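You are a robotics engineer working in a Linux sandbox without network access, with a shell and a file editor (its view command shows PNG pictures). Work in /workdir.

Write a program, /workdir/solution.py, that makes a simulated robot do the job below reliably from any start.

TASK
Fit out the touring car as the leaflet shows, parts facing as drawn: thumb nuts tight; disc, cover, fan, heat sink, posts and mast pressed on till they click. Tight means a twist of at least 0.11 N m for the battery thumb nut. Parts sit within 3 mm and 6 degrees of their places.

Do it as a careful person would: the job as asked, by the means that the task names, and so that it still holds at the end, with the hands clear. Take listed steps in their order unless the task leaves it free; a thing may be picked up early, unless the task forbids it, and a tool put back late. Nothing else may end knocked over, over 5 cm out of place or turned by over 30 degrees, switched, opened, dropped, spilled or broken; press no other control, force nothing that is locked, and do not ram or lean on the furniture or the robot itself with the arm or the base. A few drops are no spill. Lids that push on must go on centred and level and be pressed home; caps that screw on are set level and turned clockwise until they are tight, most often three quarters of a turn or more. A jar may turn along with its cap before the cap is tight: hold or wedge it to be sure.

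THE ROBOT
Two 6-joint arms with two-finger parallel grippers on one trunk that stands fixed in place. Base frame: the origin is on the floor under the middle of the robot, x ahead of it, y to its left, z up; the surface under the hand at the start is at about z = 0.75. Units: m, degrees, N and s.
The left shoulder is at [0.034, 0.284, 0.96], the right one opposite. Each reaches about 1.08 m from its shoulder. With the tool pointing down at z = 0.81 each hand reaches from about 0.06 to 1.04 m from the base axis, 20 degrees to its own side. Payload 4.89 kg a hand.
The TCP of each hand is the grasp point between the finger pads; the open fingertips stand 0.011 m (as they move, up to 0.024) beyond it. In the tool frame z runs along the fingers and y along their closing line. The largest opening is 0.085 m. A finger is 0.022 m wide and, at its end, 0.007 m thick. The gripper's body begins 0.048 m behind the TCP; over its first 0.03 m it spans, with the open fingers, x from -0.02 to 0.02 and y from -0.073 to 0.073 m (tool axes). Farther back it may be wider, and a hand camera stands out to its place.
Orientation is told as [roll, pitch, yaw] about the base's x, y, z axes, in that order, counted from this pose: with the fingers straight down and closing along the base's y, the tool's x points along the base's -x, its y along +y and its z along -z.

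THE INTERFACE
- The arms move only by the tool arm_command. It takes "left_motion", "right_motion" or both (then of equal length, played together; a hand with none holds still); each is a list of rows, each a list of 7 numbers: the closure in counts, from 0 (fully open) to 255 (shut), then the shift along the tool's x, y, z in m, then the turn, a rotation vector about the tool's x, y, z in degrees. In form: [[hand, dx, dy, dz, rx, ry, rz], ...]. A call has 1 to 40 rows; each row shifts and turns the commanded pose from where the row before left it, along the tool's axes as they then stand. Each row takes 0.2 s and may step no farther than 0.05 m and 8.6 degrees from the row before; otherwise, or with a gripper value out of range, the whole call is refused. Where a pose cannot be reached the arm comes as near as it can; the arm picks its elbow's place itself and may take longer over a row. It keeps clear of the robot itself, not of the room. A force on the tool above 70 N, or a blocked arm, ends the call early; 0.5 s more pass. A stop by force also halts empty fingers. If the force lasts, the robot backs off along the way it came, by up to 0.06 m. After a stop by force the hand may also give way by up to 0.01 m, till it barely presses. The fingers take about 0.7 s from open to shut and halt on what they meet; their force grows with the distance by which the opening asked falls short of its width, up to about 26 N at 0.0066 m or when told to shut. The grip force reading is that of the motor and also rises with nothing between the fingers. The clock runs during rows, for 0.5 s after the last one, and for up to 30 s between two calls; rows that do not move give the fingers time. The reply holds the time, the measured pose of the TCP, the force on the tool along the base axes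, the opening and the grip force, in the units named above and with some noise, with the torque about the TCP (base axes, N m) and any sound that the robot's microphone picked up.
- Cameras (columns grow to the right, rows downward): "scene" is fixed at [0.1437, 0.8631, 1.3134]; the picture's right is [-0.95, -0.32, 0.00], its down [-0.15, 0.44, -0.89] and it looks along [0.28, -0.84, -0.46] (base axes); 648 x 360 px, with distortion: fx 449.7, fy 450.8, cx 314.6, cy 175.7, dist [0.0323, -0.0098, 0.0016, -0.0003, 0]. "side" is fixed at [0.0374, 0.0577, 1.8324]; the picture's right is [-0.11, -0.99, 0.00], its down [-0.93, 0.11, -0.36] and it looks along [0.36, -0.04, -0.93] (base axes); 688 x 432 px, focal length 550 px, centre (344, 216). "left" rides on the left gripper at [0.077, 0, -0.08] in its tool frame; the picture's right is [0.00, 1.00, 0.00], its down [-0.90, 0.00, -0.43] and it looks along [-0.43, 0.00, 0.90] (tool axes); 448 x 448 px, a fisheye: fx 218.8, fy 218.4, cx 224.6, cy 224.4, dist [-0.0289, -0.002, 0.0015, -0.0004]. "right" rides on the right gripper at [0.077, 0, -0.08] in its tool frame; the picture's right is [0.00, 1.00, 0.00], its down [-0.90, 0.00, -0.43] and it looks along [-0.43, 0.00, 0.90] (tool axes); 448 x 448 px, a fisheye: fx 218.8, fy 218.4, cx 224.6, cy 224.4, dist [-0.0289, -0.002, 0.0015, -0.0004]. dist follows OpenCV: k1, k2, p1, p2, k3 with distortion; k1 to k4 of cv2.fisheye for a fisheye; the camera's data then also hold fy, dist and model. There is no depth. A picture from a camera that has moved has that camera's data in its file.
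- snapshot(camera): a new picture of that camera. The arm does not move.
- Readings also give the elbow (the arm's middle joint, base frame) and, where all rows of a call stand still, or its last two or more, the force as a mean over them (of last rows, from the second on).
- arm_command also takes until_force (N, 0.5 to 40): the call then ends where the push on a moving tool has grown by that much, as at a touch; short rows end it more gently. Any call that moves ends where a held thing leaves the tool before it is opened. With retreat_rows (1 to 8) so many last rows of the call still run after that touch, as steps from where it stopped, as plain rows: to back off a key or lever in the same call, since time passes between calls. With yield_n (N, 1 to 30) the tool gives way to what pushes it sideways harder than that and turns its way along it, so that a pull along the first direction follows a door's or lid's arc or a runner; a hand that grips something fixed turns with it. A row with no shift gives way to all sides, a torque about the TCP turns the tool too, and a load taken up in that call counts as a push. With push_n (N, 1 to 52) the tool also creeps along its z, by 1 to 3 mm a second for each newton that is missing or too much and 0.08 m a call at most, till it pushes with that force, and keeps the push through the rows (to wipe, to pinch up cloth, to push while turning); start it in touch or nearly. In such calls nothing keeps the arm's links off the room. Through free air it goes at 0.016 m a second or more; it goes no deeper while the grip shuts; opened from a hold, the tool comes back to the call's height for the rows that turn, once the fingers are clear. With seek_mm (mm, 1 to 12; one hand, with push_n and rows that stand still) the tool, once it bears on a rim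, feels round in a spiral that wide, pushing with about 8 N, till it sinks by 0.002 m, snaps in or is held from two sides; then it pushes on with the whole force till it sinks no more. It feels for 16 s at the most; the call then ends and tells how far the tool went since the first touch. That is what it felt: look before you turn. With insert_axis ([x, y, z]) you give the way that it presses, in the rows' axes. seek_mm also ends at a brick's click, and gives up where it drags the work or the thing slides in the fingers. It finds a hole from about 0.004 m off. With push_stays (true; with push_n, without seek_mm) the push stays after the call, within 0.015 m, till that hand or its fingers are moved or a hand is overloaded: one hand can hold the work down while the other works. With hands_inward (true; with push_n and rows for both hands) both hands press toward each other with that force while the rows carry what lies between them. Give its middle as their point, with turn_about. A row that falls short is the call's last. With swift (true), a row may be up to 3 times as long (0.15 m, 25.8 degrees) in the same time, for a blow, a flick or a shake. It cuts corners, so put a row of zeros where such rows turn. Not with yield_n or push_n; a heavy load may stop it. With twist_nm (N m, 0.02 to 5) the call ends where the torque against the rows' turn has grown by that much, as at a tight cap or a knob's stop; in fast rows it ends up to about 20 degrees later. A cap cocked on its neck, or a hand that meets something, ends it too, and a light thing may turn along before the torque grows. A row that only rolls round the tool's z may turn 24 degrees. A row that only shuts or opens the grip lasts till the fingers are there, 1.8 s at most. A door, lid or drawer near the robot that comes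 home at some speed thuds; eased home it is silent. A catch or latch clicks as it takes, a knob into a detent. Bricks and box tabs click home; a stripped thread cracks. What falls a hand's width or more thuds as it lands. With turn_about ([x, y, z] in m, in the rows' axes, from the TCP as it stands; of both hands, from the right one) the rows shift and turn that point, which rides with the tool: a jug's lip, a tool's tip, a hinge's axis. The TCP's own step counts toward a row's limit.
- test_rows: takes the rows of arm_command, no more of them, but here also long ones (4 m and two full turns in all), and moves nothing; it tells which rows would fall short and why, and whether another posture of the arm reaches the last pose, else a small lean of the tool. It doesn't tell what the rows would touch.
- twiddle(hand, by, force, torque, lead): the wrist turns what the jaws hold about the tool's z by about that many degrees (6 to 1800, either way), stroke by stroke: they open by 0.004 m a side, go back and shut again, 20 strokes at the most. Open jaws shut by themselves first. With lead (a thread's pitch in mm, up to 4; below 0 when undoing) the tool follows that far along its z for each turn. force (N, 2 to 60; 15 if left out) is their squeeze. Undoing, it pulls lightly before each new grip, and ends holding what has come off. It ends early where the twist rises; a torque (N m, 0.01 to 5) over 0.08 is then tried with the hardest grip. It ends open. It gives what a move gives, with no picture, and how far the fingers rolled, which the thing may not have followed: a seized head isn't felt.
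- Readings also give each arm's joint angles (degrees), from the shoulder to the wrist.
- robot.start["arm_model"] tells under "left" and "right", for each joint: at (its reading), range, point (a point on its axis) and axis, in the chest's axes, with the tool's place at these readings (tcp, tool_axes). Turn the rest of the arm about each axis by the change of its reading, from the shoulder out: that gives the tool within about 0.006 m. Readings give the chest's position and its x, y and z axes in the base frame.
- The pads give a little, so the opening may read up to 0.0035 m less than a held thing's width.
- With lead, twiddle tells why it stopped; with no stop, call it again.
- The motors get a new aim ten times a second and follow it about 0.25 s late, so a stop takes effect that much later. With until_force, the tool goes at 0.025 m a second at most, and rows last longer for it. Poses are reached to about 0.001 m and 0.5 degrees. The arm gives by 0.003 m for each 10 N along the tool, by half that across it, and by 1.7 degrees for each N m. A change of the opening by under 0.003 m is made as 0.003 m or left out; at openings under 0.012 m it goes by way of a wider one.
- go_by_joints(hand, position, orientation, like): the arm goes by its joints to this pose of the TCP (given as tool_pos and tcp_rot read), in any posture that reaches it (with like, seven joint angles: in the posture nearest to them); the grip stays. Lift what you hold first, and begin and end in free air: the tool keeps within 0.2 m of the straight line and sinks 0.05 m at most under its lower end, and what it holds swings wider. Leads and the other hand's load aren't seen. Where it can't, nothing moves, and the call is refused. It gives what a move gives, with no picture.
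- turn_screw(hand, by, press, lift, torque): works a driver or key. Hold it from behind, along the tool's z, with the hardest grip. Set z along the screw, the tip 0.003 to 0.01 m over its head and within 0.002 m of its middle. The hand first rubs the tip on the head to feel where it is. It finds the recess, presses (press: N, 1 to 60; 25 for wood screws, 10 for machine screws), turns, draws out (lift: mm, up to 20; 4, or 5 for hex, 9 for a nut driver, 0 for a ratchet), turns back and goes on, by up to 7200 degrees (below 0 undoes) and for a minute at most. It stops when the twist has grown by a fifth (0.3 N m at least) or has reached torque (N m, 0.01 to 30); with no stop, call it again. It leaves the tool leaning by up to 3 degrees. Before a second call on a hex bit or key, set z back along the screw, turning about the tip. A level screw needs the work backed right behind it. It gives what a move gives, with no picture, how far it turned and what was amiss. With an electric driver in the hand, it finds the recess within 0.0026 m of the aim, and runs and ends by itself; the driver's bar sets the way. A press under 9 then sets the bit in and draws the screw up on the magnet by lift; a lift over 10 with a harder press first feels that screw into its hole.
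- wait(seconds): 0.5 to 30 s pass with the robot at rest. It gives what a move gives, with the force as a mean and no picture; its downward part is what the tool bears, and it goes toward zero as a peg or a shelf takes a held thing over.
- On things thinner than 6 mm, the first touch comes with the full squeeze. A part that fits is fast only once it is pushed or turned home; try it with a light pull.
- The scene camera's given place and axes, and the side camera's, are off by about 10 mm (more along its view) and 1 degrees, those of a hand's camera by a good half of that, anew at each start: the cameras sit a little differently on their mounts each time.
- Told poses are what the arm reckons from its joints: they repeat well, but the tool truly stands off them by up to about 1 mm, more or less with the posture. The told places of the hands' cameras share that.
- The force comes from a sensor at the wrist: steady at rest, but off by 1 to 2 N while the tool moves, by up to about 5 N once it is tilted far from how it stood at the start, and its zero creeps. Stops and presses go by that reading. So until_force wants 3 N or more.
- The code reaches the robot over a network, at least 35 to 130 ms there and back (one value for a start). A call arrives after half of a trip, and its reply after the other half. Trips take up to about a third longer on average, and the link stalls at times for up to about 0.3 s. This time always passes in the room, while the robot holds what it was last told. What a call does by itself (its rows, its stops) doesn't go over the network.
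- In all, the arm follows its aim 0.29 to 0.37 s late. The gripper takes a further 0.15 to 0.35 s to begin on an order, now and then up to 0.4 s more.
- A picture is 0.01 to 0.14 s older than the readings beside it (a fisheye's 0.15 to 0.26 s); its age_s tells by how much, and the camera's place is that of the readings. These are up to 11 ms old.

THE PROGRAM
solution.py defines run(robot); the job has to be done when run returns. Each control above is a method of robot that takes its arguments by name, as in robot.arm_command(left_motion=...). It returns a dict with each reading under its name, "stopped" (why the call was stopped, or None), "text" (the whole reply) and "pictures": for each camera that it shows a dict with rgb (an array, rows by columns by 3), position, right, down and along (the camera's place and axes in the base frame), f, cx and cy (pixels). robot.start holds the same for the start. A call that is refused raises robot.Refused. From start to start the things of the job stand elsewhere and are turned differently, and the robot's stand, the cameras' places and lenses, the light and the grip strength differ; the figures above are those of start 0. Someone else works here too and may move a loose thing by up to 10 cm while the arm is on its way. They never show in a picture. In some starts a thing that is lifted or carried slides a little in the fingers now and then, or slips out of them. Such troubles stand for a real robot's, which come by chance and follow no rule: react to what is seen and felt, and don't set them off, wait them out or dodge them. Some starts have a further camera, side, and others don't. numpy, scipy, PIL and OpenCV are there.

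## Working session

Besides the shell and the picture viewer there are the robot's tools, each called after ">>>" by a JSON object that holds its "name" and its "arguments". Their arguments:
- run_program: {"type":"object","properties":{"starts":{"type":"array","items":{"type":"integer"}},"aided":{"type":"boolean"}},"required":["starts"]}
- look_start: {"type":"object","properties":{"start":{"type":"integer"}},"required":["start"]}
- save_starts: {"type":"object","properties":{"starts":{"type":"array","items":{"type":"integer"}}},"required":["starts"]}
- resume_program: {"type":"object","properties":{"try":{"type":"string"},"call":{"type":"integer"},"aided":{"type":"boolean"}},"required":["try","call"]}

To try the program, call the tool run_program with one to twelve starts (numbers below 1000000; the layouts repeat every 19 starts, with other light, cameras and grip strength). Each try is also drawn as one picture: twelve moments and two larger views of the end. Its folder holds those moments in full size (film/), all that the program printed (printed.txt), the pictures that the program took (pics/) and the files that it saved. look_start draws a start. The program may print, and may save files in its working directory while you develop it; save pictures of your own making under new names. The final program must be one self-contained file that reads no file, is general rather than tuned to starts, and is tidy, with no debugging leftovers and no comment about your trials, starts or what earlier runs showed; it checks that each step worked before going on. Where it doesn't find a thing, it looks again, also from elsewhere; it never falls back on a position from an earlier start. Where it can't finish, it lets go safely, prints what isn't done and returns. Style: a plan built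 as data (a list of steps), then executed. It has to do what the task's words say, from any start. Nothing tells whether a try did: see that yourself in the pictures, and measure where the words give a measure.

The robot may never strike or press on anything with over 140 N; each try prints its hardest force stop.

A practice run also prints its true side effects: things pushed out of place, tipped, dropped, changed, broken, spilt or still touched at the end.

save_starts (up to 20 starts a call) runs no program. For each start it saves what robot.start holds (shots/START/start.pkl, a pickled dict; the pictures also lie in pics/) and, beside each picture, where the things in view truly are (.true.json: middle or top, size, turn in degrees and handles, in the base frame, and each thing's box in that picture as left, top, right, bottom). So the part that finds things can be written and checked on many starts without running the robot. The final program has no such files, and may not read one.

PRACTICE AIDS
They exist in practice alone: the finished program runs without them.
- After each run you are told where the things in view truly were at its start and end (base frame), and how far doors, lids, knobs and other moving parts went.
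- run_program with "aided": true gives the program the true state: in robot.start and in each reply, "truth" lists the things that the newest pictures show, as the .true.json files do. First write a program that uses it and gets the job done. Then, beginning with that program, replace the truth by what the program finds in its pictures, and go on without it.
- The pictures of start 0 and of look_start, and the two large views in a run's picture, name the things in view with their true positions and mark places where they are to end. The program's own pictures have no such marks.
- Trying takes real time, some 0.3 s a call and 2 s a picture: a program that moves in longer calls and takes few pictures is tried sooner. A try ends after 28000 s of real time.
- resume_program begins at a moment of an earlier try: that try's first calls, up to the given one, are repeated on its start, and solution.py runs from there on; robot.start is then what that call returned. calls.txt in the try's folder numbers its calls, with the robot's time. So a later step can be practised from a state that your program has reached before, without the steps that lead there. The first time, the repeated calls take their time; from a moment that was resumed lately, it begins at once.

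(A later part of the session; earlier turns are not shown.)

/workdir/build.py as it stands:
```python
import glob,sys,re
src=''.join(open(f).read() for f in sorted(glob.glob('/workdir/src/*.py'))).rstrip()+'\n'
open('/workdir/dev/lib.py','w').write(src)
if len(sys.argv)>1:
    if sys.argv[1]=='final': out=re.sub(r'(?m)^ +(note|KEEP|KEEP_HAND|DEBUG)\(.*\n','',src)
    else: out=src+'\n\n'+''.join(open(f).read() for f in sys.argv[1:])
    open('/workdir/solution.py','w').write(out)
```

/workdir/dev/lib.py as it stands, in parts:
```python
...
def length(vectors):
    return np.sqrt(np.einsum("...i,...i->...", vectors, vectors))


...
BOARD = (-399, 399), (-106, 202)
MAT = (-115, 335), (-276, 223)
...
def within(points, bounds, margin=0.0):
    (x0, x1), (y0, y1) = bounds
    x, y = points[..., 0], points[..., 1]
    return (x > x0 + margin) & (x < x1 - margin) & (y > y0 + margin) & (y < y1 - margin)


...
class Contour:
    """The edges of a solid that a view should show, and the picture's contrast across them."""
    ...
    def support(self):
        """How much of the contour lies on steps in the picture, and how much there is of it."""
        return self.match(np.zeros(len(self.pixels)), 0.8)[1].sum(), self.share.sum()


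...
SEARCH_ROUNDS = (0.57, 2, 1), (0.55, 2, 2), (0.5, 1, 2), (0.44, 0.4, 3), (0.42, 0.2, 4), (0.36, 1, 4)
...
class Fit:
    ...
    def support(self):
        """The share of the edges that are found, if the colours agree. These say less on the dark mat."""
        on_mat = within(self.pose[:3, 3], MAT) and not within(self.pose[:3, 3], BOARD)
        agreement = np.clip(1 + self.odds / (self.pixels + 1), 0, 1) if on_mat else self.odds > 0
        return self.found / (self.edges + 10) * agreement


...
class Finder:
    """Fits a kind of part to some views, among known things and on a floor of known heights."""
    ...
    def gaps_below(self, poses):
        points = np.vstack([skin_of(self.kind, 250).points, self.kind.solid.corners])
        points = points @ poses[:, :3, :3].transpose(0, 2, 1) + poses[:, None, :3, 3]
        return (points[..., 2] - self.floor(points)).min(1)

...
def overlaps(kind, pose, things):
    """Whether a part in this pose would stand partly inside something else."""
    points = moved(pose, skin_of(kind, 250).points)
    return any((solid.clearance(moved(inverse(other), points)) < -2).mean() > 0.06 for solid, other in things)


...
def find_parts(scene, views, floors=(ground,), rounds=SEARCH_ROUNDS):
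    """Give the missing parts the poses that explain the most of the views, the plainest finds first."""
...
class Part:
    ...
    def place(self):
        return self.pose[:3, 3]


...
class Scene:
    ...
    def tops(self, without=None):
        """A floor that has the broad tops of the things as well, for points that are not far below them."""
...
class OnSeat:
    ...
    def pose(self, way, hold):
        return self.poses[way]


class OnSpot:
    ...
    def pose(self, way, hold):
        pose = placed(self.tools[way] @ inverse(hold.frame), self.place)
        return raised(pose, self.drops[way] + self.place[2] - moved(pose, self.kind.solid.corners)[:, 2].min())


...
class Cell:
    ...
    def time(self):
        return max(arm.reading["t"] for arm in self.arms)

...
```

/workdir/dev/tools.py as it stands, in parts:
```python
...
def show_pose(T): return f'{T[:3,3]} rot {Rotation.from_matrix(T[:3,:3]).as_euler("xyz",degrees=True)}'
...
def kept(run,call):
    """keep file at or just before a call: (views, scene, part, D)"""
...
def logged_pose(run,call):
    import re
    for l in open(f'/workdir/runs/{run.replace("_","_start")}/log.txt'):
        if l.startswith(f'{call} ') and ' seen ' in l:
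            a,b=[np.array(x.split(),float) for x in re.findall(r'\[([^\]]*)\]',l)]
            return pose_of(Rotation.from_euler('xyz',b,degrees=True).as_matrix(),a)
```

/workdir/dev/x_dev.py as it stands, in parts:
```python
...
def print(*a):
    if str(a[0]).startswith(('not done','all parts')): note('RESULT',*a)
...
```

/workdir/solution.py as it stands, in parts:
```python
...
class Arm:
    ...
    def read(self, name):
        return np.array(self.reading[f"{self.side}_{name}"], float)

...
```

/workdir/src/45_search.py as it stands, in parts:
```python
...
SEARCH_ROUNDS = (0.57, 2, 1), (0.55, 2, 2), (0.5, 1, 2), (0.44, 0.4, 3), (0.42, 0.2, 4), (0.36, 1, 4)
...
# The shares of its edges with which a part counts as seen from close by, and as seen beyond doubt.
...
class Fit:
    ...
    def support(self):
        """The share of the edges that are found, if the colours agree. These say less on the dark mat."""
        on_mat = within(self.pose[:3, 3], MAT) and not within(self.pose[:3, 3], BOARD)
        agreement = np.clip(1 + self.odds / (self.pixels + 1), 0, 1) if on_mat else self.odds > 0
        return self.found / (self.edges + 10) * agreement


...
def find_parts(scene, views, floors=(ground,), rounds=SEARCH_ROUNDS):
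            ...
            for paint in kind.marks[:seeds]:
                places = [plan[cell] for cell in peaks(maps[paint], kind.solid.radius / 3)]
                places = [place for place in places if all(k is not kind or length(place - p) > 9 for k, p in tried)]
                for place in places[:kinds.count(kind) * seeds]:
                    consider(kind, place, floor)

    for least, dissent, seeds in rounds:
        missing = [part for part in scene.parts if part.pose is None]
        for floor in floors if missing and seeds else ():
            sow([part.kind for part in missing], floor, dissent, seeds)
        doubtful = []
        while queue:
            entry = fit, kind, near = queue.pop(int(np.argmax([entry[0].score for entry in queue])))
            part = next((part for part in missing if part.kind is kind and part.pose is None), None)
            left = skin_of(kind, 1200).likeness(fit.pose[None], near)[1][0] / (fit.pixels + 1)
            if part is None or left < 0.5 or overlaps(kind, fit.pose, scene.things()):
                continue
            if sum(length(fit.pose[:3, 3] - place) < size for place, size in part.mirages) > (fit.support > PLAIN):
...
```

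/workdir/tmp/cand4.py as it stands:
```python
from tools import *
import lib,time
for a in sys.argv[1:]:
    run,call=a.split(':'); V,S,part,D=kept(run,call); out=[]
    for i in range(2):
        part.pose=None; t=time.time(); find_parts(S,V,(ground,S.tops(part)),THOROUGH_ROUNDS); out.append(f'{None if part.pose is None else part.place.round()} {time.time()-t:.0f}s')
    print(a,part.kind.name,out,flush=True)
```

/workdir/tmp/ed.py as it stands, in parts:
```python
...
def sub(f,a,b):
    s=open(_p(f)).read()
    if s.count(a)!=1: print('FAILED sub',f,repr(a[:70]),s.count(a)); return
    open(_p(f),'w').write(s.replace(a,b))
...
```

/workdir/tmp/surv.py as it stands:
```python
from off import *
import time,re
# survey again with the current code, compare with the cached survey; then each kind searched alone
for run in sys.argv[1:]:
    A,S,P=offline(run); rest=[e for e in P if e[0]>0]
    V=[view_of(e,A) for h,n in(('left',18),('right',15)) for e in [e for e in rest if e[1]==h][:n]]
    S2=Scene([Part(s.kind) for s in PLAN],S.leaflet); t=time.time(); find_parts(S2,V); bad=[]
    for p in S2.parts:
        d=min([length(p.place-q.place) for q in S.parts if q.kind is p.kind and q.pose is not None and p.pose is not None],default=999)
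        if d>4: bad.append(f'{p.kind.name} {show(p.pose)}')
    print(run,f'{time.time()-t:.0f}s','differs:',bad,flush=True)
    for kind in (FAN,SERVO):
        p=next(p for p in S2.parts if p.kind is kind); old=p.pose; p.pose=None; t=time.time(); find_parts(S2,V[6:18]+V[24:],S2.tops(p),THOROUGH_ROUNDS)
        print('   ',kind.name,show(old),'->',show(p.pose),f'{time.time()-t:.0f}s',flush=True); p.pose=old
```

```bash
cd /workdir; cat > tmp/cand5.py <<'E'
from tools import *
import lib,time
pol=Finder.polish; L=[]
def p2(self,*a,**k):
    f=pol(self,*a,**k); views=[w.view for w in self.evidence]
    L.append((f,sum(Contour(v,self.kind.solid,f.pose,[v.hand],2).support()[1] for v in views),self.gaps_below(f.pose[None])[0],overlaps(self.kind,f.pose,self.things))); return f
Finder.polish=p2
for a in sys.argv[1:]:
    run,call=a.split(':'); V,S,part,D=kept(run,call); true=np.array([308,-127,-4])
    for i in range(2):
        L.clear(); part.pose=None; find_parts(S,V,(ground,S.tops(part)),THOROUGH_ROUNDS); print(a,None if part.pose is None else part.place.round())
        for f,e0,g,o in sorted(L,key=lambda r:-r[0].support):
            d=length(f.pose[:3,3]-true)
            if d<6 or f.support>0.35 and not o: print(f"    {'TRUE' if d<6 else 'mir '} {f.support:.2f} o{f.odds/(f.pixels+1):.2f} e{f.edges:.0f}/{e0:.0f} score {f.score:.0f} gap {g:.0f} {f.pose[:3,3].round()}",flush=True)
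E
timeout 570 ./all2 tmp/cand5.py "036_4010:356 036_4010:444" "036_4010:617 036_4010:520"
```

```text
036_4010:356 [ 308. -126.   -4.]
    TRUE 0.56 o-0.00 e219/219 score 69 gap -1 [ 308. -126.   -4.]
    TRUE 0.41 o-0.20 e222/222 score 30 gap -1 [ 309. -125.   -3.]
036_4010:356 [-99.  19.  72.]
    mir  0.44 o0.11 e63/63 score 10 gap 1 [-99.  19.  72.]
    mir  0.42 o-0.03 e153/174 score -1 gap -1 [143. 209.  -4.]
    mir  0.41 o-0.07 e134/139 score 2 gap -6 [ 64. 213.  -8.]
    TRUE 0.41 o-0.21 e224/224 score 31 gap -0 [ 309. -125.   -3.]
    mir  0.36 o0.01 e123/123 score -22 gap 3 [154. -61.  91.]
    mir  0.35 o-0.09 e149/171 score -23 gap -3 [ 38. 208.  -5.]
036_4010:444 [-406.  -25.   -2.]
    mir  0.47 o0.03 e60/62 score 14 gap 1 [-406.  -25.   -2.]
    mir  0.45 o0.32 e29/29 score 12 gap 1 [651. 154.  -1.]
    mir  0.42 o0.30 e24/24 score 10 gap 6 [644. 169.   5.]
    mir  0.42 o-0.12 e152/152 score 10 gap 0 [-16. 219.  -2.]
    mir  0.40 o-0.12 e149/149 score 5 gap 3 [-19. 220.   2.]
    mir  0.37 o-0.14 e150/150 score -5 gap -6 [ 13. 210.   6.]
    mir  0.37 o-0.03 e226/226 score -35 gap 25 [198. 215.  23.]
036_4010:444 [-406.  -37.   -5.]
    mir  0.52 o0.02 e53/53 score 21 gap -4 [-406.  -37.   -5.]
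    mir  0.39 o-0.16 e153/153 score 6 gap 1 [ -2. 219.  -1.]
    mir  0.39 o-0.19 e153/153 score 7 gap -3 [187. 219.  -6.]
    mir  0.38 o-0.12 e154/154 score -5 gap 12 [ -7. 212.  10.]
    mir  0.35 o-0.17 e143/143 score -9 gap 11 [ 31. 211.   9.]
036_4010:617 [65.  7. 64.]
    mir  0.52 o0.14 e51/51 score 26 gap 11 [65.  7. 64.]
    TRUE 0.45 o-0.12 e223/223 score 35 gap -0 [ 309. -125.   -3.]
    mir  0.42 o0.03 e121/121 score 1 gap 3 [137. -55.  92.]
    mir  0.38 o-0.07 e137/138 score -10 gap -4 [138. 209.  -6.]
036_4010:617 [ 309. -125.   -3.]
    TRUE 0.46 o-0.12 e224/224 score 36 gap -0 [ 309. -125.   -3.]
    mir  0.42 o0.18 e91/91 score 13 gap 1 [146. -60.  88.]
    mir  0.42 o0.10 e40/40 score 8 gap 34 [95. 15. 80.]
    mir  0.37 o-0.04 e120/121 score -13 gap -5 [152. 209.  -3.]
036_4010:520 [-133.  -83.  105.]
    mir  0.54 o0.13 e73/73 score 37 gap 6 [-133.  -83.  105.]
    TRUE 0.37 o-0.29 e221/233 score 29 gap -0 [ 308. -127.   -4.]
    mir  0.35 o0.21 e108/108 score 12 gap 8 [155. -88. 100.]
036_4010:520 [ 308. -127.   -4.]
    mir  0.40 o0.03 e86/90 score -2 gap 1 [105.  46.  54.]
    TRUE 0.37 o-0.29 e221/233 score 28 gap -0 [ 308. -127.   -4.]
    mir  0.35 o0.27 e102/127 score -14 gap -4 [-146.   27.   13.]
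```

```bash
cd /workdir; PYTHONPATH=tmp python3 - <<'E'
from ed import *
sub('45_search.py','THOROUGH_ROUNDS = (1, 2, 8), (1, 1, 8), (0.55, 0.2, 14), (0.48, 1, 0), (0.42, 1, 0), (0.36, 1, 0)','THOROUGH_ROUNDS = (np.inf, 2, 8), (np.inf, 1, 8), (0.36, 0.2, 14)')
sub('45_search.py','''        for floor in floors if missing and seeds else ():
''','''        if not missing:
            break
        for floor in floors:
''')
sub('45_search.py','''        on_mat = within(self.pose[:3, 3], MAT) and not within(self.pose[:3, 3], BOARD)
        agreement = np.clip(1 + self.odds / (self.pixels + 1), 0, 1) if on_mat else self.odds > 0
''','''        on_mat = within(self.pose[:3, 3], MAT) and self.pose[1, 3] < BOARD[1][0]
        agreement = np.clip(1 + self.odds / (self.pixels + 1), 0, 1) if on_mat else self.odds > 0
''')
E
timeout 570 ./all2 tmp/cand4.py "036_4010:356 036_4010:444 036_4010:520 036_4001:236" "036_4010:617 036_4010:729 036_4010:805 036_4001:457"; for d in runs/02[2-9]_start* runs/03[0-2]_start*; do for f in $d/keep/*search.pkl; do [ -f $f ] && [ $(stat -c %s $f) -gt 2500000 ] && echo -n "$f " ; done; done
```

```text
036_4010:356 fan ['[ 308. -126.   -4.] 40s', '[ 309. -125.   -3.] 38s']
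036_4010:444 fan ['[-406.  -25.   -2.] 34s', '[-406.  -37.   -5.] 32s']
036_4010:520 fan ['[ 308. -127.   -4.] 38s', '[ 308. -127.   -4.] 38s']
036_4001:236 servo ['[ 123. -128.    4.] 24s', '[ 125. -128.    5.] 24s']
036_4010:617 fan ['[ 309. -125.   -3.] 41s', '[ 309. -125.   -3.] 38s']
036_4010:729 fan ['[ 308. -127.   -4.] 36s', '[ 308. -127.   -4.] 32s']
036_4010:805 fan ['[ 308. -127.   -3.] 39s', '[ 308. -127.   -3.] 39s']
036_4001:457 fan ['[ 310. -145.  -12.] 37s', '[ 310. -145.  -12.] 38s']
runs/022_start73/keep/0555_search.pkl runs/025_start200/keep/0499_search.pkl runs/025_start205/keep/0406_search.pkl runs/025_start205/keep/0509_search.pkl runs/025_start205/keep/1768_search.pkl runs/025_start205/keep/1871_search.pkl runs/027_start1009/keep/0403_search.pkl runs/027_start1009/keep/1085_search.pkl runs/027_start1009/keep/1176_search.pkl 
```

```bash
cd /workdir; cat > tmp/cand6.py <<'E'
from tools import *
import lib,time,re
for a in sys.argv[1:]:
    run,call=a.split(':'); V,S,part,D=kept(run,call); last=part.pose; tops=S.tops(part); part.pose=None; t=time.time()
    if len(V)>6: find_parts(S,V,(ground,tops),THOROUGH_ROUNDS)
    else:
        for f in (tops,ground):
            if part.pose is None: find_parts(S,V,(f,),SEARCH_ROUNDS[:4])
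    nxt=next((l.split('seen')[1].strip()[:40] for l in open(f'runs/{run.replace("_","_start")}/log.txt') if 'seen ' in l and 'odds' in l and int(l.split()[0])>int(call)),'')
    print(a,len(V),part.kind.name,None if part.pose is None else part.place.round(),'| then',nxt,f'{time.time()-t:.0f}s',flush=True)
E
L=$(ls runs/02[257]_start*/keep/*search.pkl | sed -E 's#runs/([0-9]+)_start([0-9]+)/keep/0*([0-9]+)_search.pkl#\1_\2:\3#' | grep -v '_205:\|027_1009'); echo $L | wc -w
A=$(echo "$L" | awk 'NR%2==0' | head -22 | tr '\n' ' '); B=$(echo "$L" | awk 'NR%2==1' | head -22| tr '\n' ' '); timeout 400 ./all2 tmp/cand6.py "$A 025_205:406" "$B 025_205:1768"; sed -i 's/for kind in (FAN,SERVO):/for kind in ():/' tmp/surv.py; timeout 170 ./all2 tmp/surv.py "035_4010 033_4009" "033_4001 035_4015"
```

```text
21
022_44:291 4 heat sink None | then 0.77 odds 2.1 [-364.4 -170.6   -8.3] [ 0 6s
022_48:664 4 transponder [ 23. -22.  37.] | then 0.52 odds 2.4 [ 22.2 -21.9  37.1] [102.  1s
022_52:1191 4 post [164. 100.  21.] | then 0.48 odds 0.6 [164.4 100.5  22.5] [0. 0. 3s
022_55:1334 4 post [248.  36.   8.] | then 0.62 odds 2.0 [248.3  37.2   7.8] [-83.  1s
022_73:555 21 foam bumper [135. 130.   9.] | then 0.62 odds 1.1 [134.9 130.1   9.2] [ 0. - 17s
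025_193:474 4 disc [372. -79.   5.] | then 0.68 odds 2.5 [371.7 -79.5   4.6] [-0. - 1s
025_200:435 3 fan None | then 0.58 odds 1.1 [239.2 220.1  -2.9] [ 138. 3s
025_200:1057 4 mast [-203.   42.    5.] | then 0.62 odds 1.9 [-203.4   41.9    5.2] [-9 1s
027_1019:481 4 fan None | then 0.09 odds 1.6 [-7.9 81.4 23.6] [-131.    9s
027_1021:336 4 heat sink [-488.    1.   -7.] | then 0.69 odds 2.4 [-487.3    1.3   -7.1] [-0 1s
025_205:406 21 servo [85. -6. 46.] | then 0.42 odds 1.2 [ 86.1 -13.4  44.8] [102.  16s
022_42:407 4 disc [267. -55.   5.] | then 0.60 odds 2.1 [267.9 -55.3   5. ] [-1.   1s
022_48:599 4 transponder [-203.   91.   36.] | then 0.42 odds 1.4 [-176.9   12.     9.9] [-1 2s
022_52:1127 4 post [304. 129.   9.] | then 0.69 odds 2.1 [304.5 129.8   6.8] [89. 2 2s
022_53:194 4 speed controller [ 31. 100.  11.] | then 0.64 odds 1.9 [ 31.3 100.5  10.9] [-1. - 1s
022_73:490 4 foam bumper None | then 0.62 odds 1.1 [134.9 130.1   9.2] [ 0. - 5s
025_191:480 4 disc [264. -69.   5.] | then 0.62 odds 2.0 [264.2 -69.3   4.8] [ 2. - 1s
025_198:669 4 thumb nut [-147.  160.    5.] | then 0.70 odds 1.9 [-147.   159.9    6.1] [ 1 1s
025_200:499 20 fan [239. 220.  -3.] | then 0.58 odds 1.1 [239.2 220.1  -2.9] [ 138. 38s
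027_1019:243 4 speed controller [277.   4.  11.] | then 0.56 odds 1.7 [276.2   4.3  11. ] [ 0. - 1s
027_1019:502 4 fan [236. 223.  -2.] | then 0.50 odds 0.9 [231.9 214.7  -2.9] [180.  4s
027_1022:398 4 cover [340.  95.   7.] | then 0.73 odds 3.0 [340.7  95.4   6.8] [ 1. - 1s
025_205:1768 21 servo [ 85. -14.  44.] | then 0.49 odds 1.1 [ 85.  -13.7  44.7] [101.  10s
035_4010 25s differs: ['fan [ 308.1 -126.    -4.2] [96. -0. -0.]']
033_4009 17s differs: []
033_4001 25s differs: []
035_4015 14s differs: []
```

```bash
cd /workdir; grep -n -B6 -A6 '^2[6-9][0-9] \|^30[0-9] ' runs/022_start44/log.txt | cut -c1-150 | sed -n '1,26p'; cat > tmp/cand7.py <<'E'
from tools import *
import lib,time
pol=Finder.polish; L=[]
def p2(self,*a,**k):
    f=pol(self,*a,**k); L.append(f); return f
Finder.polish=p2
V,S,part,D=kept('022_44',291); print(show_pose(S.leaflet) if hasattr(lib,'show_pose') else S.leaflet.round(2)); tops=S.tops(part)
for i in range(4):
    for fl in (tops,ground):
        L.clear(); part.pose=None; find_parts(S,V,(fl,),SEARCH_ROUNDS[:4]); print(None if part.pose is None else part.place.round(),[(round(f.support,2),f.pose[:3,3].round().tolist()) for f in L if f.support>0.25 or length(f.pose[:3,3]-(-364,-170,-8))<25])
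E
./py tmp/cand7.py
```

```text
44-238 365   seen 0.62 odds 1.6 [297.2  35.5  21.7] [-1.  0. 29.]
45-238 365   misfit 225.2 -27.8 28.9 
46-243 365   grip left seats=True c0.1 1/0 w20+10/10 to [72.  36.  49.5] [0. 0. 0.]
47-249 376   took: left 1.4 width 20.0/20.0 0.2
48-256 388       > until_force=4 z=67.6 F=[-0.  1.  1.] w=20.0 TOUCH 
49-256 388   at [ 0.1 -0.1  1.1]
50:268 404   near 0.56 316 free 0.55 324
51:268 404   seen 0.56 odds 0.5 [72.  35.7 49.4] [-0. -1. -1.]
52:268 404   misfit 0.3 -0.1 1.3 
53:268 404 heat sink
54:279 426   seen 0.00 odds -2.1 [-264.8 -133.     7.6] [64. 37. 46.]
55:300 451   seen 0.77 odds 2.1 [-364.4 -170.6   -8.3] [ 0.  0. 69.]
56:300 451   misfit 354.9 -72.6 69.0 
57:305 451   grip right seats=True c0.7 0/0 w37+10/7 to [-73.   32.   64.3] [  0.   0. 180.]
58-311 461   took: left 0.9 width 37.3/37.0 -0.6
59-318 477       > until_force=4 z=81.8 F=[-0. -1.  2.] w=37.3 TOUCH 
60-318 477   at [ 0.  -0.1  1.2]
61-319 479       > push_n=28 z=80.7 F=[-7. -5. 26.] w=37.3  snap
62-320 480       > push_n=2 z=80.7 F=[ 0. -0.  0.] w=37.3  
63-322 485 fan
[ -49.96 -167.5   -11.96] rot [ 0.03 -0.11 -1.18]
None [(np.float64(0.44), [-357.0, -159.0, 5.0])]
None [(np.float64(0.44), [-356.0, -159.0, 6.0])]
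[-356. -160.    4.] [(np.float64(0.46), [-356.0, -160.0, 4.0])]
[-357. -161.    4.] [(np.float64(0.47), [-357.0, -161.0, 4.0])]
[-358. -161.    3.] [(np.float64(0.47), [-358.0, -161.0, 3.0])]
[-358. -161.    3.] [(np.float64(0.47), [-358.0, -161.0, 3.0])]
None [(np.float64(0.42), [-362.0, -163.0, 3.0])]
None [(np.float64(0.44), [-356.0, -159.0, 5.0])]
```

```bash
cd /workdir && python3 build.py final && python3 tmp/lint.py; awk 'length>120' solution.py; grep -nE 'note\(|KEEP|DEBUG' solution.py; wc -l solution.py; diff final_v10.py solution.py
```

```text
unused globals {'run'}
unused local find_leaflet {'row'}
unused def __post_init__
unused local pose {'hold'}
unused def __str__
attrs never read set()
2562 solution.py
450,451c450,452
< LEAFLET = Solid([box("white", 420, (0, 297), (-3, 0), shift(z=1) @ turn(Z, 180) @ turn(X, 61)),
<                  box("white", 420, (-194, -4), (-3, 0))], step=6)
---
> SHEET = shift(z=1) @ turn(Z, 180) @ turn(X, 61)
> LEAFLET = Solid([box("white", 420, (0, 297), (-3, 0), SHEET), box("white", 420, (-194, -4), (-3, 0))], step=6)
> BEHIND_LEAFLET = Solid([box("white", 420, (0, 297), (-80, -3), SHEET)], step=20)
1038a1040
> THOROUGH_ROUNDS = (np.inf, 2, 8), (np.inf, 1, 8), (0.36, 0.2, 14)
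1166c1168,1171
<         return self.found / (self.edges + 10) * (self.odds > 0)
---
>         """The share of the edges that are found, if the colours agree. These say less on the dark mat."""
>         on_mat = within(self.pose[:3, 3], MAT) and self.pose[1, 3] < BOARD[1][0]
>         agreement = np.clip(1 + self.odds / (self.pixels + 1), 0, 1) if on_mat else self.odds > 0
>         return self.found / (self.edges + 10) * agreement
1210c1215
<         """Lay a pose on the edges in the views, and judge it."""
---
>         """Lay a pose on the edges in the views, and judge it. One that is sunk in the leaflet fits a drawing."""
1218c1223,1224
<         return Fit(pose, odds, pixels, found, edges)
---
>         drawn = overlaps(self.kind, pose, [(BEHIND_LEAFLET, at) for thing, at in self.things if thing is LEAFLET])
>         return Fit(pose, odds, pixels, 0 if drawn else found, edges)
1256c1262
<     plan = plan_grid(np.arange(*TABLE[0], step), np.arange(-380, TABLE[1][1] + 20, step), 0)
---
>     plan = plan_grid(np.arange(*TABLE[0], step), np.arange(-320, TABLE[1][1] + 20, step), 0)
1275c1281
<     return sorted(map(tuple, cells), key=lambda cell: -smooth[cell])[:20]
---
>     return sorted(map(tuple, cells), key=lambda cell: -smooth[cell])[:60]
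1278c1284
< def find_parts(scene, views, floor=ground, rounds=SEARCH_ROUNDS):
---
> def find_parts(scene, views, floors=(ground,), rounds=SEARCH_ROUNDS):
1282c1288
<     def consider(kind, place):
---
>     def consider(kind, place, floor):
1288,1292c1294
<     for least, dissent, seeds in rounds:
<         missing = [part for part in scene.parts if part.pose is None]
<         kinds = [part.kind for part in missing]
<         if not kinds:
<             break
---
>     def sow(kinds, floor, dissent, seeds):
1299c1301,1308
<                     consider(kind, place)
---
>                     consider(kind, place, floor)
> 
>     for least, dissent, seeds in rounds:
>         missing = [part for part in scene.parts if part.pose is None]
>         if not missing:
>             break
>         for floor in floors:
>             sow([part.kind for part in missing], floor, dissent, seeds)
2152c2161
<             if last is not None:
---
>             if last is not None and len(part.mirages) < 2:
2154,2155c2163,2166
<                 yield [view for side in (X + Y, Y - X, -X - Y, X - Y)
<                        for view in self.look(arm, middle + 45 * side, 30, 200, 1, (18,))], SEARCH_ROUNDS[:4]
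---
>                 near = [view for side in (X + Y, Y - X, -X - Y, X - Y)
>                         for view in self.look(arm, middle + 45 * side, 30, 200, 1, (18,))]
>                 yield near, (tops,), SEARCH_ROUNDS[:4]
>                 yield near, (ground,), SEARCH_ROUNDS[:4]
2157c2168
<             yield [view for arm in self.sighted for view in self.overlook(arm, offset)], SEARCH_ROUNDS
---
>             yield [view for arm in self.sighted for view in self.overlook(arm, offset)], (ground, tops), THOROUGH_ROUNDS
2159c2170
<         for views, rounds in sweeps():
---
>         for views, floors, rounds in sweeps():
2161,2164c2172,2174
<             for floor in (tops, ground):
<                 find_parts(self.scene, views, floor, rounds)
<                 if part.pose is not None:
<                     return True
---
>             find_parts(self.scene, views, floors, rounds)
>             if part.pose is not None:
>                 return True
```

```bash
cd /workdir && cp solution.py final_v11.py && rm -rf src_v11 && cp -r src src_v11 && python3 -c "import ast;ast.parse(open('solution.py').read())" && sed -n 1280,1325p solution.py && sed -n 2140,2185p solution.py
```

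```text
    cells = np.argwhere((smooth == cv2.dilate(smooth, np.ones((2 * int(size / 2) + 1,) * 2))) & (smooth > 0.02))
    return sorted(map(tuple, cells), key=lambda cell: -smooth[cell])[:60]


def find_parts(scene, views, floors=(ground,), rounds=SEARCH_ROUNDS):
    """Give the missing parts the poses that explain the most of the views, the plainest finds first."""
    evidence, queue, tried = [Evidence(view, scene.things()) for view in views], [], []

    def consider(kind, place, floor):
        tried.append((kind, place))
        finder = Finder(kind, witnesses(evidence, place, 5), scene.things(), floor)
        if finder.evidence:
            queue.append((finder.polish(finder.likely_poses(place, 5)[0], (1.5, 0.8)), kind, finder.evidence))

    def sow(kinds, floor, dissent, seeds):
        plan, maps = mark_maps(evidence, sorted({paint for kind in kinds for paint in kind.marks}), dissent, floor)
        for kind in dict.fromkeys(kinds):
            for paint in kind.marks[:seeds]:
                places = [plan[cell] for cell in peaks(maps[paint], kind.solid.radius / 3)]
                places = [place for place in places if all(k is not kind or length(place - p) > 9 for k, p in tried)]
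                for place in places[:kinds.count(kind) * seeds]:
                    consider(kind, place, floor)

    for least, dissent, seeds in rounds:
        missing = [part for part in scene.parts if part.pose is None]
        if not missing:
            break
        for floor in floors:
            sow([part.kind for part in missing], floor, dissent, seeds)
        doubtful = []
        while queue:
            entry = fit, kind, near = queue.pop(int(np.argmax([entry[0].score for entry in queue])))
            part = next((part for part in missing if part.kind is kind and part.pose is None), None)
            left = skin_of(kind, 1200).likeness(fit.pose[None], near)[1][0] / (fit.pixels + 1)
            if part is None or left < 0.5 or overlaps(kind, fit.pose, scene.things()):
                continue
            if sum(length(fit.pose[:3, 3] - place) < size for place, size in part.mirages) > (fit.support > PLAIN):
                continue
            if fit.support < least - part.faintness:
                doubtful.append(entry)
                continue
            part.pose = nearest_like(kind, fit.pose, SAME)
            for witness in evidence:
                witness.set_aside(kind.solid, fit.pose)
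        queue += doubtful
# ---------------------------------------------------------------------------------------------
        finder = self.close_up(arm, part)
        if finder is None:
            return False
        fit, least = finder.locate(part.pose), SEEN - part.faintness
        if trusted:
            near = finder.polish(part.pose, (1.2, 0.8, 0.8), doubt=(1, 1, 1, 2, 2, 2))
            if near.support > least and (near.score > fit.score - 30 or overlaps(part.kind, fit.pose, finder.things)):
                fit = near
        if fit.support < least:
            return False
        part.plain = fit.support > PLAIN
        part.pose = squared(part.kind, nearest_like(part.kind, fit.pose, part.pose))
        if part.kind.lettering:
            part.pose = lettered(part.kind, part.pose, [witness.view for witness in finder.evidence])
        return True

    def search(self, part):
        """Look for a part round the place where it was, keeping clear of that, and then all over the table."""
        last, tops = part.pose, self.scene.tops(part)

        def sweeps():
            if last is not None and len(part.mirages) < 2:
                arm, middle = self.nearest_arm(last[:3, 3]), last[:3, 3] * (1, 1, 0)
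                near = [view for side in (X + Y, Y - X, -X - Y, X - Y)
                        for view in self.look(arm, middle + 45 * side, 30, 200, 1, (18,))]
                yield near, (tops,), SEARCH_ROUNDS[:4]
                yield near, (ground,), SEARCH_ROUNDS[:4]
            offset = RANDOM.uniform(-50, 50)
            yield [view for arm in self.sighted for view in self.overlook(arm, offset)], (ground, tops), THOROUGH_ROUNDS

        for views, floors, rounds in sweeps():
            part.pose = None
            find_parts(self.scene, views, floors, rounds)
            if part.pose is not None:
                return True
            part.pose = last
        part.mirages.clear()
        return False


# ---------------------------------------------------------------------------------------------
# The plan
# ---------------------------------------------------------------------------------------------

@dataclass
class Joint:
```

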